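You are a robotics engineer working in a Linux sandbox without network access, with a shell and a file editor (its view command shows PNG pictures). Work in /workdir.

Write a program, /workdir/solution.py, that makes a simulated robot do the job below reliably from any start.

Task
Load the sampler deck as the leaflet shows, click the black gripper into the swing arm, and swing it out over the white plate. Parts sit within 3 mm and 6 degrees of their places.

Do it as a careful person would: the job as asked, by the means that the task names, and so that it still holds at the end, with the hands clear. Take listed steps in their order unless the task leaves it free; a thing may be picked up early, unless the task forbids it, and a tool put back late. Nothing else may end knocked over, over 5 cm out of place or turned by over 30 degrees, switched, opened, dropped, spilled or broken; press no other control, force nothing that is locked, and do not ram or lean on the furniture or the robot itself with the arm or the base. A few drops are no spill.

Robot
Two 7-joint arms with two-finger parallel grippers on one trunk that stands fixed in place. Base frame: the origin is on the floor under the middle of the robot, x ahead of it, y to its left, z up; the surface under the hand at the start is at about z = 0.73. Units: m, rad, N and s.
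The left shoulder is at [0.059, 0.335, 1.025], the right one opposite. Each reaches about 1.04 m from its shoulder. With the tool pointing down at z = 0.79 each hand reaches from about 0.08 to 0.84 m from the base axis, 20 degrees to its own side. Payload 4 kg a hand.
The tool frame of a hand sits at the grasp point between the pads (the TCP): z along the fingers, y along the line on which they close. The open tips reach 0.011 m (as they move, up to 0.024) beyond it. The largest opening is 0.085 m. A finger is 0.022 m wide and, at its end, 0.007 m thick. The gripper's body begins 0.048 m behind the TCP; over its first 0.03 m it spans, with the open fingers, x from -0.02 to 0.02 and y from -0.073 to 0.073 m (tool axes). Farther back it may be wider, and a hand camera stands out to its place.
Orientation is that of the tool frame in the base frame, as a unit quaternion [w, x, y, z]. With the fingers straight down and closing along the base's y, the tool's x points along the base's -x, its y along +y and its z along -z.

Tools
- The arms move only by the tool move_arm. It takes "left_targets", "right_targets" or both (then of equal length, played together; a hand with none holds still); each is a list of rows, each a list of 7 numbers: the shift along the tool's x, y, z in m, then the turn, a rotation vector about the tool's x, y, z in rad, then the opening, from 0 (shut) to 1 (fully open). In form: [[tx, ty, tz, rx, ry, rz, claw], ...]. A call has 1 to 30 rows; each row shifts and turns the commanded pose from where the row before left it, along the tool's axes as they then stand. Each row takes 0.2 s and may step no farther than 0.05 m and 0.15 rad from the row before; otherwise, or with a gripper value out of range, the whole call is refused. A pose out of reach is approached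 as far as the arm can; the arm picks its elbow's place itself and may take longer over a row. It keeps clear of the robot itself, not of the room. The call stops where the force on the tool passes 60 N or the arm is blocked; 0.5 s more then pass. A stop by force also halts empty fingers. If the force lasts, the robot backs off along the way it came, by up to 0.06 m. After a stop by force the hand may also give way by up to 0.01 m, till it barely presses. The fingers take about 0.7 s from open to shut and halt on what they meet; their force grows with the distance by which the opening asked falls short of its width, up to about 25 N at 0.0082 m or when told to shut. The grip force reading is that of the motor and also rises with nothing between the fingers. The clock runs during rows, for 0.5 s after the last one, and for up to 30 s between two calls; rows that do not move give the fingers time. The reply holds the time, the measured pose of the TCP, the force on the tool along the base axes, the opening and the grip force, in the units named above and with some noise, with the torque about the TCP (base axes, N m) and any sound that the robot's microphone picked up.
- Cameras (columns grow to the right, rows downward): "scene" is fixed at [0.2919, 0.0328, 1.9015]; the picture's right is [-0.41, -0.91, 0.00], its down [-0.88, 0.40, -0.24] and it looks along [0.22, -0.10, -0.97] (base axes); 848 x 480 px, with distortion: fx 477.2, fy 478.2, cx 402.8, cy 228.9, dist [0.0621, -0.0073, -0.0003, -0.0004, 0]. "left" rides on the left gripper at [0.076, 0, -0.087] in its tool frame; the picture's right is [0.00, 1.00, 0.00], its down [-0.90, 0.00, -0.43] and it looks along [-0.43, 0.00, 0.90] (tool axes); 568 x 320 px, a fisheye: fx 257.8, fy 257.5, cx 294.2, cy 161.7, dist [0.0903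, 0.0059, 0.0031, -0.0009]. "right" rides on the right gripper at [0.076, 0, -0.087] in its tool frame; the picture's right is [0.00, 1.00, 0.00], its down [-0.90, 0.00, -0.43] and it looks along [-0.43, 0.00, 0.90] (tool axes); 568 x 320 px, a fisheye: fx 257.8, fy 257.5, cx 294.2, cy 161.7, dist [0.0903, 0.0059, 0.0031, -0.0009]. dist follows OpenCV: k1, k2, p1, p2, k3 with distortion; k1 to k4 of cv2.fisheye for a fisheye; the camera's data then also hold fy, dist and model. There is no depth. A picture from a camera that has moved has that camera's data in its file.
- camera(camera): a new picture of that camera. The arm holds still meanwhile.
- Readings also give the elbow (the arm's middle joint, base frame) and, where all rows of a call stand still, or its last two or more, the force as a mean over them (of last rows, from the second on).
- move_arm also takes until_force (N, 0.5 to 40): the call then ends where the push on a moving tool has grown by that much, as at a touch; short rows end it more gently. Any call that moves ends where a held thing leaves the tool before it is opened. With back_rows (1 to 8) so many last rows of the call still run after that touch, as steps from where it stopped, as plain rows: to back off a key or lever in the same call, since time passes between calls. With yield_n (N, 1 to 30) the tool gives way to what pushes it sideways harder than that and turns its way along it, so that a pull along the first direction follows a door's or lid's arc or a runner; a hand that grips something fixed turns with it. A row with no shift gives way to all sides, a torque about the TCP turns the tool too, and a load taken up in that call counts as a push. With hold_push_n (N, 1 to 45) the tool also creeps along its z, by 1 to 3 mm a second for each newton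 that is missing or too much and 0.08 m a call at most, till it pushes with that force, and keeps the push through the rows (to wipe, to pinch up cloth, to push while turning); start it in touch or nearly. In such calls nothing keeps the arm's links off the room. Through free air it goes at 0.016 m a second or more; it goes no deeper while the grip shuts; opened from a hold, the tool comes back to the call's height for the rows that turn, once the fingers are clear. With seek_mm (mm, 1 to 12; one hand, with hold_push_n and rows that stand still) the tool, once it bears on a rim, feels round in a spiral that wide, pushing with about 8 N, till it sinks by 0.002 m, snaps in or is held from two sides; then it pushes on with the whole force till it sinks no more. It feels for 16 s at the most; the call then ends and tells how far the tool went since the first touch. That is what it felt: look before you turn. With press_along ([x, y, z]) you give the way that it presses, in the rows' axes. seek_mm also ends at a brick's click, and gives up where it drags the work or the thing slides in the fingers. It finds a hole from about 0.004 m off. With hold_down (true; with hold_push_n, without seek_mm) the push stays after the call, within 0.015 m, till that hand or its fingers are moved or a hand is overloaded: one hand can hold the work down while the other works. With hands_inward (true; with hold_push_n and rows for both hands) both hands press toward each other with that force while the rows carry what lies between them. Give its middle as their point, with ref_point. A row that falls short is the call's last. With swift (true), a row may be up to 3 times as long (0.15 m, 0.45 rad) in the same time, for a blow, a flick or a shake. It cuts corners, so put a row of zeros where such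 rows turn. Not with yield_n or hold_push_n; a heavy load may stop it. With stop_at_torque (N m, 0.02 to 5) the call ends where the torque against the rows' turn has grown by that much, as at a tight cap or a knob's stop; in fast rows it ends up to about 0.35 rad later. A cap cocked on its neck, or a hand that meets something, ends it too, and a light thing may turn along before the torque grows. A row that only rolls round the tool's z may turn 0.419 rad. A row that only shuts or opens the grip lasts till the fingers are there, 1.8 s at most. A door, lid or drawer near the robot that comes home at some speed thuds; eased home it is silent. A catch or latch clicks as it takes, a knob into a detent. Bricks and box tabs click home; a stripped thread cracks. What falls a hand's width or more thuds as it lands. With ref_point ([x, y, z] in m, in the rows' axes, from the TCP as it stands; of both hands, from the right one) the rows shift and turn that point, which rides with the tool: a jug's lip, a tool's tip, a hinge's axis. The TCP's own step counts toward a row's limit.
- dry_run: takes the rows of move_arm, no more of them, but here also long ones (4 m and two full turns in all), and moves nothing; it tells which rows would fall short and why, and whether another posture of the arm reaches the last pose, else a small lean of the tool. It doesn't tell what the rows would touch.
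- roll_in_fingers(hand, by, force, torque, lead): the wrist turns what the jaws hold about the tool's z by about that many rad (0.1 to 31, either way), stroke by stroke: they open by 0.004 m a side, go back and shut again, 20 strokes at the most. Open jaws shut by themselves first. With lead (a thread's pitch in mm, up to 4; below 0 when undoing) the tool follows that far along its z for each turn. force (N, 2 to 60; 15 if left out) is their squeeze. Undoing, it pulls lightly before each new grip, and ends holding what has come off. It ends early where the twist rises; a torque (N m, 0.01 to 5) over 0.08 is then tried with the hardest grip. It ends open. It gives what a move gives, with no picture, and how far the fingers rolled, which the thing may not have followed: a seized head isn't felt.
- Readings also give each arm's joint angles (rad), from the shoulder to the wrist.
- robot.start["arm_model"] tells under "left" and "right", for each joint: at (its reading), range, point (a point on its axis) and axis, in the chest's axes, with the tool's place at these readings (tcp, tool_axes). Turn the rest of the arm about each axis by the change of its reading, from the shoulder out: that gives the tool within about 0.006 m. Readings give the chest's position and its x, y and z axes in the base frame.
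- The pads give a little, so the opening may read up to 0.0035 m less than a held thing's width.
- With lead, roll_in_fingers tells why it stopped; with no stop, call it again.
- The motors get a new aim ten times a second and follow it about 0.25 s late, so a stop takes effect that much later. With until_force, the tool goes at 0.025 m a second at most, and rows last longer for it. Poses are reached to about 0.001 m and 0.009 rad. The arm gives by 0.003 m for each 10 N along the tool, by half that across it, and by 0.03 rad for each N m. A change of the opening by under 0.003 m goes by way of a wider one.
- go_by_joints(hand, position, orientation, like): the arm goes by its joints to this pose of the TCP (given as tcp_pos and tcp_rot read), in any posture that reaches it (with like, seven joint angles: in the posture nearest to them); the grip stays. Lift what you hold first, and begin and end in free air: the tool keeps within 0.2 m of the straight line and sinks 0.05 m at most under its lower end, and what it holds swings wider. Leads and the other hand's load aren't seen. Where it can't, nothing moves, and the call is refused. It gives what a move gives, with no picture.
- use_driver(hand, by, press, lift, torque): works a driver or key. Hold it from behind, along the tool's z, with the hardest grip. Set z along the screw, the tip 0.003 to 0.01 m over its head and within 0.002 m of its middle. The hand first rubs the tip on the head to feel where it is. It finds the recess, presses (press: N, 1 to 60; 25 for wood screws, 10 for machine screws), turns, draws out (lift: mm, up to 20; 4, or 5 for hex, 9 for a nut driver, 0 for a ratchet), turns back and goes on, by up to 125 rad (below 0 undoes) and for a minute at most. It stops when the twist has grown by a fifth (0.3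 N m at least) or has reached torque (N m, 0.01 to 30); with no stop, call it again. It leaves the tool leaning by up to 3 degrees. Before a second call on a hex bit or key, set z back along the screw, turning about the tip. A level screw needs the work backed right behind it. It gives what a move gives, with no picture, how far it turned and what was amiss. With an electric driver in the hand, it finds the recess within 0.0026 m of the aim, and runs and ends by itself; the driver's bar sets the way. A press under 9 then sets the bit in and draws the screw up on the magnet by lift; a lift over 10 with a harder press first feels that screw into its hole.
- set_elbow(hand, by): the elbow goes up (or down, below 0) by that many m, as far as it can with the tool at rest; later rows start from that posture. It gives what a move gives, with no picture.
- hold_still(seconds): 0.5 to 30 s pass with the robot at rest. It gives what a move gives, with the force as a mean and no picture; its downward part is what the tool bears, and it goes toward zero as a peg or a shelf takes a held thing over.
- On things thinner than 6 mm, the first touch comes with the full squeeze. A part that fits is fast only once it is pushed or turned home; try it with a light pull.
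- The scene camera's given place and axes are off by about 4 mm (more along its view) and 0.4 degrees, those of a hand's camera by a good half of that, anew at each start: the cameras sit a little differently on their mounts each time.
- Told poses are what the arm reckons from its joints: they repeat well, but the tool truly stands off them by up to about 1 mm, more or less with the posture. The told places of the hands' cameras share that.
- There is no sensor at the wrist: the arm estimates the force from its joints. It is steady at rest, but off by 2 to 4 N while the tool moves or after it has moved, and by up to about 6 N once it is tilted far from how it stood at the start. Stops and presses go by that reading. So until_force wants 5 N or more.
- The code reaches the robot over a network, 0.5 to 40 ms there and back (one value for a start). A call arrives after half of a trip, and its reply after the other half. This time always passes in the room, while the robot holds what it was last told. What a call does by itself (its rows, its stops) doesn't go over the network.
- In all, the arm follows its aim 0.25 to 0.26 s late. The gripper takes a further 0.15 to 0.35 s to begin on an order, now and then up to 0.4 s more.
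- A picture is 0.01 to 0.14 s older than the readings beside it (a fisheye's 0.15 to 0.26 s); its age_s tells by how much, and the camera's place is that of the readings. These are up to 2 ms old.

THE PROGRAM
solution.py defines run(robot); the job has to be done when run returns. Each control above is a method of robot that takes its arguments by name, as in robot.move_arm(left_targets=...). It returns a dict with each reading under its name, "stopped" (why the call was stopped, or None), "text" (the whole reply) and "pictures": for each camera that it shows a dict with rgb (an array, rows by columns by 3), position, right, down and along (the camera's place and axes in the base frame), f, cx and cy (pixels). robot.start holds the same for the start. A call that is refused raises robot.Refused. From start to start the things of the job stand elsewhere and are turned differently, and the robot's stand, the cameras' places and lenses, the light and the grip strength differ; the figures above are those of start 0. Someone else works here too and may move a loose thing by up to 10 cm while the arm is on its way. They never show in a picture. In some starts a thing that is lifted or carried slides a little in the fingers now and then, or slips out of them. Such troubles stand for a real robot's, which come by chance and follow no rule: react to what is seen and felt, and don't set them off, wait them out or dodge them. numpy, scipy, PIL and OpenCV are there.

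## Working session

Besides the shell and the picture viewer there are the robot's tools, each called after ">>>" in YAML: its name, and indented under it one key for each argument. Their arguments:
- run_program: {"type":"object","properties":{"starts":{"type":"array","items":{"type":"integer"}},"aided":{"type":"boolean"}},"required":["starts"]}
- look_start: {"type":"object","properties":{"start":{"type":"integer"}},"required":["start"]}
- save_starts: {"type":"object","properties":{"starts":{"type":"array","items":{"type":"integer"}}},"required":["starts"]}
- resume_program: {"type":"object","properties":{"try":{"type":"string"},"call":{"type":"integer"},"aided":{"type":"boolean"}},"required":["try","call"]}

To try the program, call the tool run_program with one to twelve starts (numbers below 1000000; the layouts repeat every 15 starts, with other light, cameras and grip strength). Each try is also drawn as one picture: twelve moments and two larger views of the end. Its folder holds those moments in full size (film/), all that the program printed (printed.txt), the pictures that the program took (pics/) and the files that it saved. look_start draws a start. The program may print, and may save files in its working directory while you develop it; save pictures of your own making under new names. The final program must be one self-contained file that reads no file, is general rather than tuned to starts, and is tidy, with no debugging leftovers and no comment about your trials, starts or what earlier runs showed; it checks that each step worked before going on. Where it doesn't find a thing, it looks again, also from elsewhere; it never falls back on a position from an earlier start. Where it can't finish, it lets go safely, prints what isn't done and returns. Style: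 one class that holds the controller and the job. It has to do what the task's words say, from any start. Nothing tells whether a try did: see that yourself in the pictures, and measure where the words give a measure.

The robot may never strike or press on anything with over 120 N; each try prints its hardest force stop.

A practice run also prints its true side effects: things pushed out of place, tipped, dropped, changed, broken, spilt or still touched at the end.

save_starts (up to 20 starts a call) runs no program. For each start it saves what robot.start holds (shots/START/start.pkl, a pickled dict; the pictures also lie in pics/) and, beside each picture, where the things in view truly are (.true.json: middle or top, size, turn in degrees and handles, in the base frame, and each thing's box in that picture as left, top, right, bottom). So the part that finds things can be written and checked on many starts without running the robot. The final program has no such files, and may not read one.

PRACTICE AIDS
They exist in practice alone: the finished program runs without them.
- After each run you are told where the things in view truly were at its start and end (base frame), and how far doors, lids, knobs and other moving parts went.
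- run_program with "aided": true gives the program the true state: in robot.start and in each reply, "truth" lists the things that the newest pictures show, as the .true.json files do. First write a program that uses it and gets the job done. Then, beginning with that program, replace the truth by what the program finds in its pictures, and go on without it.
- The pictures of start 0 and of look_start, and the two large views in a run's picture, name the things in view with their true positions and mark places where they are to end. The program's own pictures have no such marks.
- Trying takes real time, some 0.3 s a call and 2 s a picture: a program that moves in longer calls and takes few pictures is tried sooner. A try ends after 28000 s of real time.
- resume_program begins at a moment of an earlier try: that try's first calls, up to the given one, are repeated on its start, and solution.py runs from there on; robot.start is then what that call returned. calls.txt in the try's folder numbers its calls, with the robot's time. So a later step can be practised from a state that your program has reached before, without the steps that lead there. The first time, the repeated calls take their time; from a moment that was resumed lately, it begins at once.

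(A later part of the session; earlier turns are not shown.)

```bash
cd /workdir && cat src/20_models.py src/25_parts.py src/30_vision.py
```

```text
# ---------------------------------------------------------------- the robot's hand

def tip_reach(opening):
    """How far the finger tips stand beyond the TCP at an opening."""
    return np.sqrt(0.057 ** 2 - (opening / 2 - 0.0045) ** 2) - 0.0322


def finger_outlines(opening):
    """Corner points of the convex pieces of the gripper, in the tool frame."""
    inner, tip = opening / 2, tip_reach(opening)
    sections = [(0.012, [(inner, tip), (inner + 0.008, tip), (inner, tip - 0.039), (inner + 0.008, tip - 0.039)]),
                (0.009, [(inner + 0.007, tip - 0.002), (inner + 0.015, tip - 0.008), (inner + 0.015, tip - 0.04),
                         (inner + 0.007, tip - 0.04)]),
                (0.020, [(inner + 0.002, tip - 0.040), (inner + 0.012, tip - 0.037), (0.022, -0.085), (0.004, -0.08)]),
                (0.015, [(inner + 0.01, tip - 0.04), (inner + 0.033, tip - 0.044), (0.07, -0.085), (0.02, -0.085)])]
    pieces = [np.array([(x, side * y, z) for y, z in outline for x in (-half, half)])
              for half, outline in sections for side in (-1, 1)]
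    return pieces + [np.array([(x, y, z) for x in (-0.02, 0.02) for y in (-0.04, 0.04) for z in (-0.062, -0.085)])]


@lru_cache
def hand_points(opening):
    """Points all over the gripper, its camera and the wrist, in the tool frame."""
    def box(xs, half, zs):
        return np.array([(x, y, z) for x in xs for y in (-half, half) for z in zs])

    pieces = finger_outlines(opening) + [box((-0.056, -0.03), 0.016, (-0.078, -0.13)), box((0.063, 0.1), 0.013, (-0.08, -0.12)),
                                         box((0.035, 0.084), 0.045, (-0.123, -0.175))]
    points = [np.linspace(a, b, int(np.linalg.norm(a - b) / 0.009) + 2) for piece in pieces for a, b in combinations(piece, 2)]
    points += [np.c_[circle(0.08 if z > -0.25 else 0.1), np.full(24, z)] for z in np.arange(-0.088, -0.36, -0.016)]
    points = np.concatenate(points)
    return points[np.unique((points / (0.006, 0.004, 0.006)).round(), axis=0, return_index=True)[1]]


# ---------------------------------------------------------------- the things of the job
# Each thing has its origin under its middle and its long side along x. Places are given in the deck's frame.

DECK_SIZE = np.array([0.210, 0.350])
DECK_TOP = 0.012
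PIVOT = (0.080, -0.115)
SLOT_X = -0.030
SLOTS = {"tip rack": (0.135, 0.100, 0.050), "tube block": (0.066, 0.112, 0.034), "blue trough": (0.010, 0.100, 0.028),
         "orange trough": (-0.042, 0.100, 0.028), "assay plate": (-0.115, 0.108, 0.054)}
RINGS = {"waste cup": (0.072, 0.125, 0.053), "dye vial": (0.072, 0.040, 0.037)}
SOCKET = (0.074, 0, 0.130)
PEG = (0.036, 0, 0.081)


def deck_shape():
    pieces = [prism(rectangle(*DECK_SIZE), 0, DECK_TOP)]
    profile = np.array([(0, 0), (0.004, 0), (0.004, 0.0057), (0.002, 0.0057), (0, 0.003)])
    for y, length, width in SLOTS.values():
        for side in (1, -1):
            stops = [(side * (length / 2 + 0.001), 0, np.pi * (side < 0), 0.58 * width)]
            stops += [(end * (length / 2 - 0.012), side * (width / 2 + 0.001), side * np.pi / 2, 0.013) for end in (1, -1)]
            for dx, dy, yaw, span in stops:
                pose = flat(SLOT_X + dx, y + dy, DECK_TOP, yaw) @ frame(rotation=(np.pi / 2, 0, 0))
                pieces.append(prism(profile, -span / 2, span / 2, pose, tone=1, creases=False))
    for x, y, diameter in RINGS.values():
        pieces.append(prism(circle(diameter, x, y), DECK_TOP, DECK_TOP + 0.007, tone=1, creases=False))
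    return shape(*pieces, prism(circle(0.034, *PIVOT), DECK_TOP, 0.106, creases=False))


def holes(columns, rows, pitch_x, pitch_y, diameter, height, corners=8):
    return [mark(circle(diameter, (i - (columns - 1) / 2) * pitch_x, (j - (rows - 1) / 2) * pitch_y, corners), height, tone=1)
            for i in range(columns) for j in range(rows)]


def leaflet_shape(width):
    """A card that leans back, with its foot along y and the wedge under it."""
    across = frame(rotation=(np.pi / 2, 0, 0))
    lean = frame(rotation=(0, np.radians(-58), 0))
    wedge = prism(np.array([(0, 0), (0.193, 0), (0.166, 0.265)]), -width / 2, width / 2, across)
    card = mark(rectangle(0.311, width, 0.1565), 0, lean, tone=-1)
    return Record(edges=card.edges, solids=[wedge], corners=wedge.corners)


def block(x_range, y_range, height):
    middle, size = np.mean([x_range, y_range], 1), np.ptp([x_range, y_range], axis=1)
    return shape(prism(rectangle(*size, *middle), 0, height)), np.eye(4)


DECK = deck_shape()
LEAFLET = leaflet_shape(0.42)
TABLE_TOP = prism(rectangle(3, 3), TABLE - 0.1, TABLE)
SWING_ARM = shape(prism(circle(0.038), 0.106, 0.134), prism(rectangle(0.044, 0.022, 0.04), 0.109, 0.128, creases=False),
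                  prism(rectangle(0.0245, 0.0245, SOCKET[0]), 0.107, SOCKET[2]),
                  mark(rectangle(0.012, 0.012, SOCKET[0]), SOCKET[2], tone=1))
FIXTURES = [(shape(prism(rectangle(0.044, 0.044), 0, 0.007), prism(rectangle(0.025, 0.025), 0, 0.091)), flat(-0.09, -0.235)),
            block((0.145, 0.185), (0.219, 0.351), 0.024), block((-0.228, -0.142), (0.465, 0.7), 0.12),
            block((-0.14, -0.02), (0.525, 0.7), 0.12), block((-0.1, 0.09), (-0.57, -0.435), 0.03),
            block((-0.08, 0.09), (-0.7, -0.57), 0.08), block((0.39, 0.5), (-0.8, 0.8), 0.3),
            (LEAFLET, flat(0.105, 0.715)), (LEAFLET, flat(0.165, -0.68))]


def grip(width, middle, floor, turn=0, cost=0.0, along=0.0, leans=LEANS):
    """A way to hold a part: across a width, aimed at a point in it, with the finger tips kept above a floor."""
    return Record(width=width, point=np.array([along, 0, middle]), floor=floor, turn=np.radians(turn), cost=cost,
                  leans=np.radians(leans))


def raising_grips(width, middle):
    """Slanting grips with which a round part that lies on its side can be stood up."""
    reach = min((width / 2 - 0.011) / 0.72, 0.008)
    return [grip(width, middle, middle - 0.0086 - 0.695 * reach, leans=(46, -46))]


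def long_grips(width, length, middle, floor, high_floor):
    """Grips across a long part: best deep and in its middle, at need shallow or toward an end."""
    return [grip(width, middle + (level - floor) / 2, level, 0, shallow + 3 * abs(share), share * (length / 2 - 0.01))
            for level, shallow in ((floor, 0), (high_floor, 2.5)) for share in (0, 0.5, -0.5, 1, -1)]


def part(pieces, grips, place, turns=(0, 180), hue=None, saturation=0.25, base="deck", depth=0.007, raising=()):
    """A loose thing of the job.

    Its place is given in the frame of its base, where it sinks by depth into what guides it. It looks the same
    at each of the turns about its axis. Hue and least saturation are those of its last piece.
    """
    model = shape(*pieces)
    body = pieces[-1].corners
    return Record(model=model, grips=grips, raising=raising, place=place, turns=np.radians(turns), round=len(turns) > 2, hue=hue,
                  saturation=saturation, base=base, depth=depth, core=body.mean(0) + 0.6 * (body - body.mean(0)),
                  points=np.r_[model.corners, model.edges[::3, :3]])


def slot(name):
    return flat(SLOT_X, SLOTS[name][0], DECK_TOP)


def trough(name, hue):
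    return part([mark(bevelled(0.094, 0.0223, 0.0012), 0.0426, tone=1),
                 prism(bevelled(0.099, 0.0276, 0.002), 0.001, 0.0426, creases=False)],
                long_grips(0.028, 0.100, 0.028, 0.014, 0.031), slot(name), hue=hue)


def tube(hole, hue):
    return part([prism(circle(0.016), 0.0018, 0.054, creases=False), prism(circle(0.018), 0.054, 0.0648)],
                [grip(0.018, 0.059, 0.044), grip(0.018, 0.060, 0.055, cost=2, leans=LEANS[:5])],
                flat(0.027 * hole, 0, 0.004), ALL_ROUND, hue, base="tube block", depth=0.026,
                raising=raising_grips(0.016, 0.034))


ALL_ROUND = range(0, 360, 15)
PARTS = {
    "waste cup": part([mark(circle(0.0374), 0.055, tone=1), prism(circle(0.044), 0, 0.055)],
                      [grip(0.044, 0.040, 0.026), grip(0.044, 0.050, 0.043, cost=2, leans=LEANS[:7])], flat(*RINGS["waste cup"][:2], DECK_TOP), ALL_ROUND, 44,
                      raising=raising_grips(0.044, 0.036)),
    "dye vial": part([prism(circle(0.021), 0.0485, 0.0615, creases=False),
                      unseen(prism(circle(0.0272), 0, 0.041, creases=False), 0.022)],
                     [grip(0.028, 0.032, 0.020), grip(0.021, 0.055, 0.043, cost=0.3)],
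                     flat(*RINGS["dye vial"][:2], DECK_TOP), ALL_ROUND, 20, 0.12, raising=raising_grips(0.028, 0.03)),
    "tube block": part([*holes(4, 1, 0.027, 0, 0.0164, 0.030, 16), prism(rectangle(0.112, 0.034), 0.0005, 0.030)],
                       long_grips(0.034, 0.112, 0.020, 0.008, 0.020), slot("tube block")),
    "blue trough": trough("blue trough", 222),
    "orange trough": trough("orange trough", 24),
    "tip rack": part([*holes(10, 4, 0.009, 0.009, 0.0039, 0.055, 6), prism(rectangle(0.095, 0.045), 0.040, 0.0426),
                      unseen(prism(rectangle(0.087, 0.033), 0.040, 0.0545)), prism(rectangle(0.099, 0.049), 0, 0.040)],
                     long_grips(0.050, 0.100, 0.029, 0.017, 0.031), slot("tip rack")),
    "purple tube": tube(1.5, 269),
    "green tube": tube(0.5, 137),
    "yellow tube": tube(-0.5, 48),
    "red tube": tube(-1.5, 2),
    "assay plate": part([*holes(8, 4, 0.0125, 0.0115, 0.007, 0.0178), prism(rectangle(0.1083, 0.0543), 0.001, 0.0178)],
                        long_grips(0.054, 0.108, 0.011, 0.0035, 0.0136), slot("assay plate")),
    "plate cover": part([prism(rectangle(0.0306, 0.0072), 0.0085, 0.0208),
                         prism(bevelled(0.1134, 0.0595, 0.0017), 0.0006, 0.0085, creases=False)],
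                        [grip(0.008, 0.017, 0.0115), grip(0.032, 0.017, 0.0115, 90, 1.0),
                         *long_grips(0.059, 0.113, 0.006, 0.002, 0.002)[1:5]],
                        flat(0, 0, 0.0102), base="assay plate"),
    "black gripper": part([*(mark(circle(0.007, x, 0, 8), 0.105, tone=-1) for x in (-0.009, 0.009)),
                           *(prism(rectangle(0.014, 0.004, 0, y), 0, 0.032) for y in (-0.032, 0.032)),
                           prism(rectangle(0.020, 0.0696), 0.032, 0.0395),
                           prism(rectangle(0.031, 0.022, 0.0315), PEG[2], 0.0877),
                           prism(rectangle(0.0114, 0.0114, PEG[0]), 0.065, PEG[2]), prism(rectangle(0.0324, 0.0324), 0.040, 0.104)],
                          [grip(0.034, 0.084, 0.068), grip(0.034, 0.084, 0.068, 180, 1.5),
                           grip(0.034, 0.098, 0.091, 90, 1.0), grip(0.034, 0.098, 0.091, 270, 1.0)],
                          flat(SOCKET[0] + PEG[0], 0, SOCKET[2] - PEG[2], np.pi), (0,), base="swing arm", depth=0.016),
}
MODELS = {"deck": DECK, "leaflet": LEAFLET, "swing arm": SWING_ARM, **{name: part.model for name, part in PARTS.items()}}
BEAM_GRIPS = [grip(0.023, 0.119, 0.108, turn, along=0.042) for turn in (0, 180)]
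BEAM_OPENING = 0.04
SEARCH_ORDER = ("waste cup", "blue trough", "orange trough", "tip rack", "assay plate", "black gripper", "tube block",
                "purple tube", "green tube", "yellow tube", "red tube", "dye vial", "plate cover")
# ---------------------------------------------------------------- pictures

def make_view(picture, hand=None, tool=None, opening=OPEN):
    """A picture with its camera; told is the camera's pose as reported, pose the one after calibration."""
    u, _, v = np.linalg.svd(np.c_[picture["right"], picture["down"], picture["along"]])
    told = frame(picture["position"], u @ v)
    view = Record(hand=hand, tool=tool, told=told, pose=told, fisheye=picture["model"] == "fisheye",
                  focal=np.array([picture["f"], picture["fy"]]), centre=np.array([picture["cx"], picture["cy"]]),
                  dist=np.array(picture["dist"], float), rgb=np.asarray(picture["rgb"], np.uint8))
    view.image = cv2.GaussianBlur(view.rgb.astype(np.float32), (0, 0), 0.6)
    blind = (cv2.blur(view.rgb.max(2), (5, 5)) < 3).astype(np.uint8)
    if hand:
        for piece in finger_outlines(opening):
            pixels = project(view, apply(tool, piece)).round().astype(np.int32)
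            cv2.fillConvexPoly(blind, cv2.convexHull(pixels), 1)
    blind[[0, -1]] = 1
    blind[:, [0, -1]] = 1
    view.clear = cv2.dilate(blind, np.ones((7, 7), np.uint8)) == 0
    return view


def project(view, points, pose=None):
    pose = view.pose if pose is None else pose
    q = (np.asarray(points, float) - pose[:3, 3]) @ pose[:3, :3]
    radius = np.hypot(q[..., 0], q[..., 1]) + 1e-12
    angle = np.minimum(np.arctan2(radius, q[..., 2]), 1.5)
    k = view.dist
    if view.fisheye:
        s = angle * angle
        bent = angle * (1 + s * (k[0] + s * (k[1] + s * (k[2] + s * k[3]))))
    else:
        slope = np.minimum(np.tan(angle), 1.6)
        bent = slope * (1 + slope ** 2 * (k[0] + slope ** 2 * k[1]))
    return q[..., :2] * (bent / radius)[..., None] * view.focal + view.centre


def in_sight(view, pixels):
    height, width = view.clear.shape
    column = np.clip(pixels[..., 0].round(), 0, width - 1).astype(int)
    row = np.clip(pixels[..., 1].round(), 0, height - 1).astype(int)
    return view.clear[row, column]


def lookup(image, pixels):
    """The image's values at sub-pixel places, given as rows of places."""
    pixels = pixels.astype(np.float32)
    return cv2.remap(image, pixels[..., 0], pixels[..., 1], cv2.INTER_LINEAR, borderMode=cv2.BORDER_REPLICATE)


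def unobstructed(view, points, solids):
    """Which of the points none of the solids hides."""
    eye = view.pose[:3, 3]
    low, high = np.r_[points, [eye]].min(0), np.r_[points, [eye]].max(0)
    between = [solid for solid in solids if (solid.corners.min(0) < high).all() and (solid.corners.max(0) > low).all()]
    return ~hidden(points, eye, between, -0.001)


def match_edges(view, model, pose, reach, others=()):
    """For each visible point on the model's edges, the picture's edge within reach pixels across it."""
    eye = apply(inverse(pose), view.pose[:3, 3])
    rows = model.edges
    sight = unit(eye - rows[:, :3])
    front_a, front_b = (rows[:, 6:9] * sight).sum(1) > 0, (rows[:, 9:12] * sight).sum(1) > 0
    index = np.flatnonzero(np.where(rows[:, 15] > 0, front_a | front_b, front_a ^ front_b))
    index = index[in_sight(view, project(view, apply(pose, rows[index, :3])))]
    index = index[~hidden(rows[index, :3], eye, model.solids)]
    index = index[unobstructed(view, apply(pose, rows[index, :3]), others)]
    if len(index) < 4:
        return None
    rows = rows[index]
    pixels = project(view, apply(pose, rows[:, :3]))
    along = unit(project(view, apply(pose, rows[:, :3] + 1e-3 * rows[:, 3:6])) - pixels)
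    across = along[:, ::-1] * (1, -1)
    across *= np.where(((project(view, apply(pose, rows[:, 12:15])) - pixels) * across).sum(1) > 0, -1, 1)[:, None]
    steps = np.arange(-int(2 * reach) - 2, int(2 * reach) + 3) / 2
    line = pixels[:, None] + steps[:, None] * across[:, None]
    profile = sum(lookup(view.image, line + shift * along[:, None]) for shift in (-1, 0, 1)) / 3
    slope = (profile[:, 2:] - profile[:, :-2]) / (profile[:, 1:-1].mean(2, keepdims=True) + 60) * 180
    strength = np.linalg.norm(slope, axis=2) * (slope.sum(2) * rows[:, 16:17] >= 0)
    before, here, after = strength[:, :-2], strength[:, 1:-1], strength[:, 2:]
    steps = steps[2:-2]
    merit = np.sqrt(here) * (here >= before) * (here > after) * np.exp(-(steps / reach) ** 2)
    each, best = np.arange(len(rows)), merit.argmax(1)
    before, here, after = before[each, best], here[each, best], after[each, best]
    offset = steps[best] + 0.25 * np.clip((after - before) / (2 * here - before - after + 1e-6), -1, 1)
    weight = np.clip((here - 3) / 12, 0, 1) * (merit[each, best] > 0)
    return Record(view=view, index=index, points=rows[:, :3], across=across, offset=offset, weight=weight,
                  target=pixels + offset[:, None] * across)


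def edge_errors(match, pose, camera=None):
    return ((project(match.view, apply(pose, match.points), camera) - match.target) * match.across).sum(1)


def robust_solve(errors, weight, start, sigma, scale, rounds=3):
    """Least squares that discounts errors over scale pixels; sigma is each unknown's prior spread about 0."""
    x = start.copy()
    for _ in range(rounds):
        error = errors(x)
        slopes = np.array([(errors(x + 1e-5 * step) - error) / 1e-5 for step in np.eye(len(x))]).T
        trust = weight / (1 + (error / scale) ** 2) ** 2 / PIXEL_NOISE ** 2
        normal = slopes.T @ (slopes * trust[:, None]) + np.diag(sigma ** -2.0)
        x -= np.linalg.solve(normal, slopes.T @ (trust * error) + x / sigma ** 2)
    return x


def fit_pose(views, model, pose, freedom, reaches=(6, 4, 2.5, 1.5), others=(), axes=None):
    """Moves a model till its edges lie on the pictures' edges.

    freedom is how far it may be off along and about each of the axes (0: held); these are the base's
    axes through the model's origin unless given. The result tells the share of edges that agree.
    """
    axes = frame(pose[:3, 3]) if axes is None else axes
    local = inverse(axes) @ pose
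    sigma = np.array(freedom, float)
    free = sigma > 0

    def posed(x):
        full = np.zeros(6)
        full[free] = x
        return axes @ frame(full[:3], full[3:]) @ local

    def errors(x):
        trial = posed(x)
        return np.concatenate([edge_errors(match, trial) for match in matches])

    x = np.zeros(free.sum())
    for reach in reaches:
        matches = [m for m in (match_edges(view, model, posed(x), reach, others) for view in views) if m]
        if not matches:
            return Record(pose=pose, agreement=0.0, count=0)
        weight = np.concatenate([match.weight for match in matches])
        x = robust_solve(errors, weight, x, sigma[free], 0.6 * reach)
    return Record(pose=posed(x), agreement=float(np.mean(weight * np.exp(-(errors(x) / 0.9) ** 2))), count=len(weight))
```

```bash
cd /workdir && cat src/35_search.py src/40_plan.py
```

```text
def edge_directions(views, xs, ys, height):
    """The pictures' edges laid on a level grid, as complex numbers of twice their direction, averaged."""
    points = np.stack([*np.meshgrid(xs, ys), np.full((len(ys), len(xs)), height)], -1)
    total, seen = np.zeros(points.shape[:2], complex), np.zeros(points.shape[:2])
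    for view in views:
        pixels = project(view, points)
        sight = view.pose[:3, 3] - points
        weight = in_sight(view, pixels) * (unit(sight)[..., 2].clip(0) * 0.3 / np.linalg.norm(sight, axis=-1)) ** 2
        level = np.log(lookup(view.image, pixels) + 40)
        slope = cv2.Sobel(level, -1, 1, 0) + 1j * cv2.Sobel(level, -1, 0, 1)
        doubled = (slope ** 2).sum(2)
        total += weight * doubled / (np.abs(doubled) + 0.25)
        seen += weight
    return total / (seen + 0.15)


def search(views, model, rest, centre, span, yaws, count, cell=0.002):
    """Poses on the table, best first, where the pictures show edges like the model's seen from above."""
    xs, ys = (np.arange(c - s, c + s, cell) for c, s in zip(centre, span))
    rows = model.edges
    up = rest[2, :3]
    front_a, front_b = rows[:, 6:9] @ up > 0.01, rows[:, 9:12] @ up > 0.01
    rows = rows[np.where(rows[:, 15] > 0, front_a | front_b, front_a ^ front_b) & (np.abs(rows[:, 3:6] @ up) < 0.3)]
    rows = rows[~hidden(rows[:, :3], 10 * up, model.solids)]
    points, tangents = apply(rest, rows[:, :3]), rows[:, 3:6] @ rest[:3, :3].T
    places, normals = points[:, 0] + 1j * points[:, 1], 1j * tangents[:, 0] - tangents[:, 1]
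    levels = (points[:, 2] / 0.004).round()
    layers = [levels == level for level in np.unique(levels) if np.mean(levels == level) > 0.08]
    size = [cv2.getOptimalDFTSize(len(axis) + int(np.abs(places).max() / cell)) for axis in (ys, xs)]
    blur = np.exp(-12 * (np.fft.fftfreq(size[0])[:, None] ** 2 + np.fft.fftfreq(size[1]) ** 2))
    spectra = [fft2(edge_directions(views, xs, ys, TABLE + points[layer, 2].mean()), size) * blur for layer in layers]
    scores = []
    for yaw in yaws:
        turned = places * np.exp(1j * yaw) / cell
        product = 0
        for layer, spectrum in zip(layers, spectra):
            kernel = np.zeros(size, np.complex64)
            np.add.at(kernel, (turned[layer].imag.round().astype(int), turned[layer].real.round().astype(int)),
                      (normals[layer] * np.exp(1j * yaw)) ** 2)
            product = product + spectrum * fft2(kernel).conj()
        scores.append(ifft2(product).real[:len(ys), :len(xs)] / len(places))
    best, which = np.max(scores, 0).astype(np.float32), np.argmax(scores, 0)
    peaks = np.argwhere((best == cv2.dilate(best, np.ones((7, 7), np.uint8))) & (best > 0.04))
    peaks = sorted(peaks, key=lambda peak: -best[tuple(peak)])[:count]
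    return [Record(pose=flat(xs[j], ys[i], TABLE, yaws[which[i, j]]) @ rest, score=best[i, j]) for i, j in peaks]


def white_balance(views, points):
    """The colour cast of a camera, taken from the grey table at the given points."""
    pixels = [project(view, points) for view in views]
    colours = np.concatenate([lookup(view.image, p[None])[0][in_sight(view, p)] for view, p in zip(views, pixels)])
    return np.median(colours / colours.mean(1, keepdims=True), 0)


def colour_share(views, part, pose, others=()):
    """How much of a part's painted piece has the part's hue in the pictures; what glare has paled counts half."""
    if part.hue is None:
        return 1.0
    points = apply(pose, part.core)
    others = [*others, *placed_solids(part.model, pose)[:-1]]
    matches = []
    for view in views:
        pixels = project(view, points)
        colours = np.float32(lookup(view.image, pixels[None]) / view.white / 255)
        hue, saturation, value = cv2.cvtColor(colours, cv2.COLOR_RGB2HSV)[0].T
        paled = (value > 0.85) & (saturation > 0.04)
        alike = (np.abs(wrap(hue - part.hue, 360)) < 17) * np.where(saturation > part.saturation, 1, paled / 2)
        matches += list(alike[in_sight(view, pixels) & unobstructed(view, points, others)])
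    return (sum(matches) + 1) / (len(matches) + 2)


def nearest_views(views, pose, count=4):
    views = [view for view in views if in_sight(view, project(view, pose[:3, 3] + 0.02 * CORNERS)).any()]
    return sorted(views, key=lambda view: np.linalg.norm(view.pose[:3, 3] - pose[:3, 3]))[:count]


def judged(views, part, fit, others):
    """Adds the merit of a part's fit: how well its edges and its colour agree, and how much of it shows."""
    fit.merit = fit.agreement * colour_share(views, part, fit.pose, others) ** 0.5 * min(fit.count / 25, 1)
    return fit


def best_of(fits):
    return max(fits, key=lambda fit: fit.merit, default=Record(merit=0.0))


def has_room(part, pose, solids):
    """Tells whether a part could be at a pose without reaching into other things."""
    core, outline = (gaps(apply(pose, points), solids, 0.001).min() for points in (part.core, part.points))
    return core > 0 and outline > -0.005


def locate(views, part, centre, span, others, rest=np.eye(4)):
    """The best fit of a part that rests on the table within span of the centre, clear of the other solids."""
    upright = rest[2, 2] > 0.99
    yaws = [0] if part.round and upright else np.radians(np.arange(0, 360 / (len(part.turns) if upright else 1), 4))
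    fits = []
    for guess in search(views, part.model, rest, centre, span, yaws, 40):
        near = nearest_views(views, guess.pose)
        if has_room(part, guess.pose, others) and colour_share(near, part, guess.pose, others) > 0.3:
            fit = fit_pose(near, part.model, guess.pose, (0.004, 0.004, 0, 0, 0, 0.05 * (len(yaws) > 1)), (3, 2, 1.5), others)
            fits.append(judged(near, part, fit, others))
        if len(fits) == 5:
            break
    return best_of(fits)


def fit_close(view, part, pose, others):
    """Fits a part that rests within a few millimetres of a pose."""
    freedom = (0.003, 0.003, 0, 0, 0, 0.03 * (not part.round or pose[2, 2] < 0.99))
    return best_of(judged([view], part, fit_pose([view], part.model, pose @ flat(*shift), freedom, (4, 2.5, 1.5), others), others)
                   for shift in 0.0025 * NUDGES[:5])


def fit_held(view, part, grip, hold, freedom, reaches, drop=0.0, pitch=0.0):
    """Fits a part that is in the fingers, after it has sunk and turned there by so much.

    hold is the tool's pose in the part's frame. freedom is given along and about these axes: level across the
    fingers, the line on which they close, upward.
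    """
    pose = view.tool @ inverse(hold)
    axes = frame(apply(pose, grip.point), level_axes(view.tool))
    pose = axes @ frame((0, 0, -drop), (0, pitch, 0)) @ inverse(axes) @ pose
    fit = judged([view], part, fit_pose([view], part.model, pose, freedom, reaches, axes=axes), ())
    fit.hold = inverse(fit.pose) @ view.tool
    return fit


def fit_gripped(view, part, grip, hold, pose):
    """Fits a part that the fingers have just centred where it rests at a pose; hold is the grip as it was planned."""
    miss = inverse(pose @ hold) @ view.tool
    hold = hold @ frame(miss[:3, 3] * (1, 0, 1), Rotation.from_matrix(miss[:3, :3]).as_rotvec() * (0, 1, 0))
    return fit_held(view, part, grip, hold, (0.0015, 0.001, 0.0006, 0.004, 0.007, 0.006), (4, 2.5, 1.5))


def follow_held(view, load):
    """Fits a carried part anew: as it sat before, unless the picture speaks clearly for a slide in the fingers."""
    def slid(drop, pitch=0.0):
        freedom = (0.0008, 0.0003, 0.001, 0.002, 0.018, 0.002) if pitch else (0.0002, 0.0003, 0.0004, 0.003, 0.002, 0.003)
        return fit_held(view, load.part, load.grip, load.hold, freedom, (4 if pitch else 2.5, 1.5), drop, pitch)

    best = slid(0)
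    sunk = best_of(slid(drop) for drop in np.arange(0.0015, 0.027, 0.0012))
    if sunk.merit > best.merit + 0.1:
        best = sunk
    if load.may_turn and best.merit < 0.85 * load.merit:
        turned = best_of(slid(drop, side * pitch) for drop in (0, 0.003, 0.006, 0.01, 0.014)
                         for pitch in (0.04, 0.08, 0.13, 0.19, 0.26, 0.35, 0.45) for side in (1, -1))
        if turned.merit > 1.3 * best.merit:
            best = turned
    return best


def fit_resting(views, part, pose, others, tilt=0.03):
    """Fits a part near a pose, free to lie a little high or aslant."""
    yaw = tilt * (not part.round or pose[2, 2] < 0.7)
    return judged(views, part, fit_pose(views, part.model, pose, (0.002, 0.002, 0.002, tilt, tilt, yaw), (5, 3, 1.5), others), others)


def resting_ways(part):
    """Poses in which a part can lie on a level ground: upright, on either side or upside down."""
    rolls = (0, 90) if part.round else (0, 90, 180) if len(part.turns) > 1 else (0, 90, 180, 270)
    turned = [frame(rotation=(np.radians(roll), 0, 0)) for roll in rolls]
    return turned[:1] + [moved(pose, (0, 0, -apply(pose, part.model.corners)[:, 2].min())) for pose in turned[1:]]


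def facing(part, pose, goal):
    """Of the poses in which a part looks the same, the one nearest to the goal."""
    turn = heading(inverse(pose) @ goal)
    return pose @ flat(0, 0, 0, turn - (0 if part.round else wrap(turn, 2 * np.pi / len(part.turns))))


def misplacement(part, pose, goal):
    """How far the farthest corner of a part is from where it belongs."""
    return np.linalg.norm(apply(facing(part, pose, goal), part.points) - apply(goal, part.points), axis=1).max()


# ---------------------------------------------------------------- planning

def hold_pose(grip, lean):
    """The tool's pose in a part's frame; a lean above 0 raises the camera's side."""
    turn = Rotation.from_euler("ZY", (grip.turn, lean)).as_matrix() @ DOWN
    to_tips = (grip.point[2] - grip.floor - 0.012 * abs(np.sin(lean))) / np.cos(lean)
    return frame(grip.point + turn[:, 2] * (to_tips - tip_reach(grip.width)), turn)


def hand_station(hand, pose):
    """The station of a tool pose, with the yaw in the middle of this wrist's range."""
    station = pose_station(pose, 0)
    span = arm_span(hand, station)
    return pose_station(pose, SIDE[hand] * np.radians(163) + np.arctan2(span[1], span[0]))


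def backed(pose, distance=STANDOFF):
    return pose @ frame((0, 0, -distance))


def crowding(poses, opening, solids):
    """A cost for how near the hand comes to things at some poses; endless if it touches."""
    points = hand_points(round(opening, 3))
    nearest = gaps(np.concatenate([apply(pose, points) for pose in poses]), solids, 0.018)
    return np.inf if nearest.min() < 0.0015 else (((0.018 - nearest) / 0.014) ** 3).sum()


def reach_cost(hand, poses):
    worst = max(strain(hand, hand_station(hand, pose)) for pose in poses)
    return np.inf if worst > 1 else worst ** 2


def best_end(part, poses, hold, width, solids, hands):
    """For each of the hands that can, the best way to take or leave a part at one of the poses."""
    best = {hand: Record(cost=np.inf) for hand in hands}
    for pose in poses:
        room = solids + placed_solids(part.model, pose)
        for turn in part.turns:
            tool = pose @ flat(0, 0, 0, turn) @ hold
            raised = moved(tool, (0, 0, part.depth + HOVER))
            if tool[2, 2] > -0.55:
                continue
            costs = {hand: reach_cost(hand, [tool, raised, backed(tool)]) for hand in hands}
            if not any(costs[hand] < best[hand].cost for hand in hands):
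                continue
            sweep = [tool, backed(tool, STANDOFF / 2), backed(tool), raised]
            tight, opening = min((crowding(sweep, width + spare, room), width + spare) for spare in (0.016, 0.009, 0.006))
            for hand in hands:
                if costs[hand] + tight < best[hand].cost:
                    best[hand] = Record(cost=costs[hand] + tight, pose=pose, turn=flat(0, 0, 0, turn), opening=opening)
    return {hand: end for hand, end in best.items() if end.cost < np.inf}


def best_transfer(part, grips, start, goal, solids, handicap):
    """The best way for one hand to bring a part from its pose to the goal, if there is any."""
    options = [(grip.cost + 2 * lean ** 2 + 0.3 * max(-lean, 0), grip, lean) for grip in grips for lean in grip.leans]
    best = Record(cost=np.inf, hand=None)
    for extra, grip, lean in sorted(options, key=lambda option: option[0]):
        if extra + 0.6 > best.cost:
            break
        hold = hold_pose(grip, lean)
        takes = best_end(part, [start], hold, grip.width, solids, SIDE)
        for hand, leave in best_end(part, [goal], hold, grip.width, solids, takes).items():
            cost = takes[hand].cost + leave.cost + extra + handicap[hand]
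            if cost < best.cost:
                best = Record(hand=hand, grip=grip, hold=hold, take=takes[hand], leave=leave, cost=cost)
    return best


def free_spots(part, deck, solids):
    """Upright poses for a part on open parts of the table, where both hands or one can work at ease."""
    spots = []
    for x in np.arange(-0.26, 0.11, 0.03):
        for y in np.arange(-0.39, 0.40, 0.03):
            pose = deck @ flat(x, y)
            room = gaps(apply(pose, part.points[::4] + (0, 0, 0.005)), solids, 0.07).min()
            if room > 0.015:
                spots.append((np.hypot(pose[0, 3] - 0.5, pose[1, 3] / 2) - 5 * room, pose))
    chosen = []
    for _, pose in sorted(spots, key=lambda spot: spot[0]):
        if all(np.linalg.norm((pose - other)[:3, 3]) > 0.1 for other in chosen):
            chosen.append(pose)
    return chosen[:5]


def plan_transfer(part, start, goal, deck, solids, handicap):
    """A transfer straight to the goal or, where that is awkward or the part lies on its side, to a free spot first."""
    room, upright = solids + [TABLE_TOP], start[2, 2] > 0.7
    best = best_transfer(part, part.grips if upright else [], start, goal, room, handicap)
    best.final = True
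    if best.cost > AWKWARD:
        for spot in free_spots(part, deck, solids):
            for yaw in [0] if part.round else np.radians((0, 45, -45)):
                pose = spot @ flat(0, 0, 0, yaw)
                if gaps(apply(pose, part.points + (0, 0, 0.005)), solids, 0.01).min() < 0.01:
                    continue
                first = best_transfer(part, part.grips if upright else part.raising, start, pose, room, handicap)
                if first.cost + 1 < best.cost:
                    first.cost += 1 + max(best_transfer(part, part.grips, pose, goal, room, handicap).cost - 4, 0)
                    first.final = False
                    best = min(best, first, key=lambda plan: plan.cost)
            if best.hand and not best.final:
                break
    return best


def plan_swing(arm, angle, solids, carried, handicap):
    """The best hand and its tool's poses for turning the swing arm by its beam through an angle."""
    options = []
    for grip in BEAM_GRIPS:
        for lean in grip.leans:
            poses = [arm @ flat(0, 0, 0, turn) @ hold_pose(grip, lean) for turn in np.linspace(0, angle, 19)]
            ends = [backed(poses[0]), backed(poses[-1])]
            cost = crowding(poses[::3] + ends, BEAM_OPENING, solids) + crowding([poses[0], ends[0]], BEAM_OPENING, carried)
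            for hand in SIDE:
                yaws = [hand_station(hand, pose)[3] for pose in (poses[0], poses[-1])]
                if abs(yaws[1] - yaws[0]) < np.pi:
                    options.append(Record(hand=hand, poses=poses,
                                          cost=cost + 2 * lean ** 2 + reach_cost(hand, poses + ends) + handicap[hand]))
    return min(options, key=lambda option: option.cost)


def route(hand, start, goal, points, solids):
    """Stations that lead from start to goal, as low as is safe for the given points of the tool and its load."""
    known = {}

    def clearance(a, b):
        key = a.tobytes() + b.tobytes()
        if key not in known:
            stations = [a, *interpolate([a, b], 0.012, 0.09)]
            reachable = max(strain(hand, station) for station in stations) <= max(1.1, strain(hand, start))
            swept = np.concatenate([apply(station_pose(station), points) for station in stations])
            gap = gaps(swept, solids, CLEARANCE).min() if reachable else -2
            known[key] = gap - (gap < 0.0005)
        return known[key]

    def way_out(station, aside, level):
        stations = [station] if aside is None else [station, within_reach(hand, shifted(station, (*aside, 0.008)))]
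        return stations + [within_reach(hand, shifted(stations[-1], (0, 0, max(level - stations[-1][2], 0))))]

    def slack(out, back):
        """By how much the path keeps more distance than it should; its ends may be as near as they have to be."""
        least = np.inf
        for end in (out, back):
            for a, b in zip(end, end[1:]):
                least = min(least, clearance(a, b) - clearance(end[0], end[0]) + 0.002)
        return least if least < best_slack else min(least, clearance(out[-1], back[-1]) - CLEARANCE + 0.002)

    asides = [(size * np.cos(angle), size * np.sin(angle)) for size in (0.035, 0.08) for angle in np.arange(8) * np.pi / 4]
    asides += [(-0.14, 0), (-0.22, 0)]
    pairs = [(None, None), *((a, None) for a in asides), *((None, a) for a in asides), ((-0.08, 0),) * 2, ((-0.2, 0),) * 2]
    options = sorted(((rise + sum(np.hypot(*aside) + 0.05 for aside in pair if aside), rise, pair)
                      for rise in np.arange(0, 0.22, 0.025) for pair in pairs), key=lambda option: option[0])
    best, best_slack = None, -np.inf
    for _, rise, pair in options:
        out, back = (way_out(end, aside, min(start[2], goal[2]) + rise) for end, aside in zip((start, goal), pair))
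        margin = slack(out, back)
        if margin > best_slack:
            best, best_slack = out[1:] + back[::-1], margin
        if margin >= 0:
            break
    return best if best_slack > -0.5 else None
```

```bash
cd /workdir && cat src/50_robot.py
```

```text
# ---------------------------------------------------------------- the job

class Unfinished(Exception):
    """A step of the job can't be done."""


class Setback(Exception):
    """An attempt went wrong and has to be made anew."""


class DeckLoader:
    """Finds the parts, loads the sampler deck, mounts the gripper and swings it over the plate."""

    def __init__(self, robot):
        self.robot = robot
        self.station = {hand: np.array([0, 0, 0, side * (np.pi - robot.start[hand + "_joint angles"][6]), 0, 0])
                        for hand, side in SIDE.items()}
        self.opening = {hand: OPEN for hand in SIDE}
        self.mount = {hand: np.eye(4) for hand in SIDE}
        self.white = {hand: np.ones(3) for hand in SIDE}
        self.handicap = {hand: 0.0 for hand in SIDE}
        self.poses = {}
        self.seated = []
        self.heard = ""
        self.load = None
        self.note(robot.start)

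    # ------------------------------------------------------------ moving

    def note(self, reply):
        self.reply = reply
        self.heard += str(reply.get("heard", ""))
        for hand in SIDE:
            self.station[hand] = pose_station(told_tool(reply, hand), self.station[hand][3])

    def tool(self, hand):
        return station_pose(self.station[hand])

    def station_for(self, hand, pose):
        return pose_station(pose, self.station[hand][3])

    def move(self, paths, still=0, step=0.047, **options):
        """Leads hands through lists of stations, then rests for some rows. Tells whether nothing stopped them."""
        tracks = {hand: interpolate([self.station[hand], *path], step) for hand, path in paths.items()}
        count = max(map(len, tracks.values())) + still
        tracks = {hand: [self.station[hand], *track, *[track[-1]] * (count - len(track))] for hand, track in tracks.items()}
        for first in range(0, count, 30):
            pieces = {hand: track[first:first + 31] for hand, track in tracks.items()}
            rows = {hand + "_targets": tool_rows(piece, self.opening[hand]) for hand, piece in pieces.items()}
            reply = self.robot.move_arm(**rows, **options)
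            arrived = not reply["stopped"]
            for hand, piece in pieces.items():
                misses = [pose_distance(station_pose(station), told_tool(reply, hand)) for station in piece]
                self.station[hand] = piece[np.argmin(misses)]
                arrived = arrived and misses[-1] < 0.02
            self.note(reply)
            if not arrived:
                return False
        return True

    def press(self, hand, station, step):
        """Moves gently to a station; one stop may be noise in the force, a second one is a touch."""
        return any(self.move({hand: [station]}, step=step, until_force=force) for force in (8, 10))

    def set_fingers(self, hand, opening):
        self.opening[hand] = opening
        self.move({hand: []}, still=6)

    def travel(self, hand, goal, still=SETTLE):
        """Leads a hand, with what it holds, round all known things to a station."""
        sag = posture(hand, self.station[hand]).elbow - self.reply[hand + "_elbow"][2]
        if sag > 0.025 and not self.load:
            self.note(self.robot.set_elbow(hand=hand, by=float(sag)))
        points = hand_points(round(max(self.opening[hand], self.reply[hand + "_opening"]), 3))[::2]
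        if self.load:
            outline = self.load.part.points
            points = np.r_[points, apply(inverse(self.load.hold), np.r_[outline, outline - (0, 0, 0.008)])]
        path = route(hand, self.station[hand], goal, points, self.solids() + [TABLE_TOP])
        if path is None or not self.move({hand: path}, still):
            self.handicap[hand] += 1
            raise Setback("the way was barred")

    def park(self, hand):
        station = np.array([0.41, 0.56 * SIDE[hand], 1.0, np.pi * SIDE[hand], 0, 0])
        if np.linalg.norm(self.station[hand] - station) > 0.05:
            self.travel(hand, station, still=0)

    def let_go(self, hand, opening):
        """Opens the fingers and draws them back."""
        self.load = None
        self.set_fingers(hand, opening)
        self.move({hand: [within_reach(hand, self.station_for(hand, backed(self.tool(hand))))]}, SETTLE, 0.02)

    # ------------------------------------------------------------ looking

    def view_of(self, hand, picture):
        view = make_view(picture, hand, self.tool(hand), self.reply[hand + "_opening"])
        view.pose, view.white = view.told @ self.mount[hand], self.white[hand]
        return view

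    def look(self, hand):
        return self.view_of(hand, self.robot.camera(camera=hand)["pictures"][hand])

    def look_with_both(self, left, right):
        self.move({"left": [left], "right": [right]}, still=SETTLE)
        return [self.look(hand) for hand in SIDE]

    def look_around(self, point, distance=0.3):
        """Pictures of a place from three sides, taken by the hand that is nearer."""
        hand = "left" if point[1] > 0 else "right"
        self.park(OTHER[hand])
        self.opening[hand] = OPEN
        views = []
        for yaw, lean_x, lean_y in ((115, 10, 0), (180, 0, 0), (245, 10, 0)):
            with suppress(Setback):
                self.travel(hand, viewpoint(hand, point, distance, SIDE[hand] * yaw, lean_x, lean_y))
            views.append(self.look(hand))
        return views

    def survey(self, turn=0):
        """Pictures of the whole table, with both hands turned by some degrees from their usual way."""
        views = []
        for x, y, lean in ((-0.19, 0.13, 0), (0, 0.13, 20), (0.17, 0.13, 35), (0.17, -0.09, 35), (0, -0.09, 20),
                           (-0.19, -0.09, 0)):
            views += self.look_with_both(*(viewpoint(hand, self.on_deck((x, y + 0.24 * side, 0)), 0.38, (180 + turn) * side, lean)
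                                           for hand, side in SIDE.items()))
        return views

    def on_deck(self, points):
        return apply(self.poses["deck"], points)

    def solids(self, *without):
        """The solids of everything known, except the named things."""
        things = [(model, self.poses["deck"] @ pose) for model, pose in FIXTURES]
        things += [(MODELS[name], pose) for name, pose in self.poses.items() if name not in without]
        return [solid for thing in things for solid in placed_solids(*thing)]

    def goal(self, name):
        return self.poses[PARTS[name].base] @ PARTS[name].place

    def register(self, view, others=()):
        """Corrects a view by the deck and what is seated on it; returns the correction."""
        fixed = scene([(MODELS[name], self.poses[name]) for name in ("deck", "swing arm", *self.seated)])
        fit = fit_pose([view], fixed, np.eye(4), (0.001,) * 3 + (0.004,) * 3, (4, 2.5, 1.5), others, axes=view.tool)
        correction = inverse(fit.pose)
        view.pose, view.tool = correction @ view.pose, correction @ view.tool
        return correction

    # ------------------------------------------------------------ finding things

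    def find_deck(self):
        views = [self.view_of(hand, self.robot.start["pictures"][hand]) for hand in SIDE]
        for x, y in ((0.6, 0.0), (0.6, 0.15), (0.6, -0.15), (0.45, 0.0), (None, None)):
            guesses = search(views, DECK, np.eye(4), (0.6, 0), (0.35, 0.55), np.radians(np.arange(-21, 22, 1.5)), 3, 0.003)
            fits = [fit_pose(views, DECK, guess.pose, (0.01, 0.01, 0, 0, 0, 0.03)) for guess in guesses]
            best = max(fits, key=lambda fit: fit.agreement, default=None)
            if best and best.agreement > 0.38:
                self.poses["deck"] = best.pose
                return
            if x is not None:
                views = self.look_with_both(*(viewpoint(hand, (x, y + 0.15 * side, TABLE), 0.42, 180 * side, 15)
                                              for hand, side in SIDE.items()))
        raise Unfinished("the deck was not found")

    def calibrate(self, views):
        """Fits the deck's place and the way both cameras sit on their mounts to all the pictures at once."""
        start = self.poses["deck"]

        def unpack(x):
            return start @ flat(x[0], x[1], 0, x[2]), {"left": frame(x[3:6], x[6:9]), "right": frame(x[9:12], x[12:])}

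        def errors(x):
            deck, mount = unpack(x)
            return np.concatenate([edge_errors(match, deck, match.view.told @ mount[match.view.hand]) for match in matches])

        x = np.zeros(15)
        sigma = np.array([0.01, 0.01, 0.03] + 2 * ([0.002] * 3 + [0.004] * 3))
        for reach in (7, 5, 3, 2, 1.5):
            matches = [m for m in (match_edges(view, DECK, self.poses["deck"], reach) for view in views) if m]
            x = robust_solve(errors, np.concatenate([match.weight for match in matches]), x, sigma, 0.6 * reach)
            self.poses["deck"], self.mount = unpack(x)
            for view in views:
                view.pose = view.told @ self.mount[view.hand]
        table = self.on_deck([(x, y, 0) for x in np.arange(-0.3, 0.13, 0.02) for y in np.arange(-0.42, 0.45, 0.02)
                              if abs(x) > 0.12 or abs(y) > 0.19])
        for hand in SIDE:
            self.white[hand] = white_balance([view for view in views if view.hand == hand], table)
        for view in views:
            view.white = self.white[view.hand]

    def find_leaflet(self, views):
        feet = search(views, LEAFLET, np.eye(4), self.on_deck((0.18, -0.05, 0))[:2], (0.07, 0.12),
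                      np.radians(np.arange(-12, 13, 1.5)), 1, 0.003)
        for foot in feet:
            near = nearest_views(views, foot.pose, 8)
            fits = [fit_pose(near, LEAFLET, foot.pose @ flat(0, y), (0.005, 0.02, 0, 0, 0, 0.02), (9, 5, 2.5, 1.5))
                    for y in np.arange(-0.135, 0.14, 0.015)]
            self.poses["leaflet"] = max(fits, key=lambda fit: fit.agreement).pose

    def find_swing_arm(self, views):
        """Finds the angle of the swing arm, by the gripper too once that is in it."""
        pivot = self.poses["deck"] @ flat(*PIVOT, 0, -np.pi / 2)
        mounted = "black gripper" in self.seated
        model = scene([(SWING_ARM, np.eye(4))] + [(MODELS["black gripper"], PARTS["black gripper"].place)] * mounted)
        near, others = nearest_views(views, pivot, 6), self.solids("swing arm", *["black gripper"] * mounted)
        fits = [fit_pose(near, model, pivot @ flat(0, 0, 0, -angle), (0, 0, 0, 0, 0, 0.1), others=others)
                for angle in np.radians(np.arange(0, 91, 5))]
        self.poses["swing arm"] = max(fits, key=lambda fit: fit.agreement).pose
        if mounted:
            self.poses["black gripper"] = self.goal("black gripper")

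    def find_parts(self, views):
        """Looks for the parts that are not yet known, standing anywhere on the table."""
        for name in SEARCH_ORDER:
            if name not in self.poses:
                fit = locate(views, PARTS[name], self.on_deck((0.02, 0.02, 0))[:2], (0.38, 0.52), self.solids())
                self.log("note", name, "found %.2f" % fit.merit)
                if fit.merit > FOUND:
                    self.poses[name] = fit.pose

    def find_all(self):
        self.find_deck()
        views = []
        for yaw, lean in ((90, -15), (270, 15)):
            views += self.look_with_both(viewpoint("left", self.on_deck((-0.04, 0.15, 0)), 0.3, yaw, 10, lean),
                                         viewpoint("right", self.on_deck((-0.04, -0.15, 0)), 0.3, yaw - 360, 10, lean))
        views += self.survey()
        self.calibrate(views)
        self.find_leaflet(views)
        self.find_swing_arm(views)
        self.find_parts(views)
        for turn in (50, -50):
            if not set(PARTS) <= set(self.poses):
                self.find_parts(self.survey(turn))
        missing = [name for name in PARTS if name not in self.poses]
        if missing:
            raise Unfinished("not found: " + ", ".join(missing))

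    def find_astray(self, name, views, centre, span):
        """Looks for a part on its place, then standing or lying on the table or the deck."""
        part, others = PARTS[name], self.solids()
        best = fit_resting(nearest_views(views, self.goal(name)), part, self.goal(name), self.solids("deck"))
        for rest in resting_ways(part):
            for level, area in ((0, (centre, span)), (DECK_TOP, (self.poses["deck"][:2, 3], DECK_SIZE / 2))):
                if best.merit < SURE:
                    fit = locate(views, part, *area, others, moved(rest, (0, 0, level)))
                    if fit.merit > 0:
                        loose = fit_resting(nearest_views(views, fit.pose), part, fit.pose, self.solids("deck"), 0.06)
                        best = best_of([best, loose if loose.merit > fit.merit + 0.1 else fit])
        self.log("astray", name, best)
        if best.merit > FOUND:
            self.poses[name] = best.pose
        return name in self.poses

    def find_again(self, name, last):
        """Looks for a part round the place where it was last, then all over the table."""
        self.poses.pop(name, None)
        if self.find_astray(name, self.look_around((*last[:2], TABLE)), last[:2], (0.17, 0.17)):
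            return
        for turn in (0, 50):
            for hand in SIDE:
                self.park(hand)
            if self.find_astray(name, self.survey(turn), self.on_deck((0.02, 0.02, 0))[:2], (0.38, 0.52)):
                return
        raise Unfinished(f"the {name} was lost")
```

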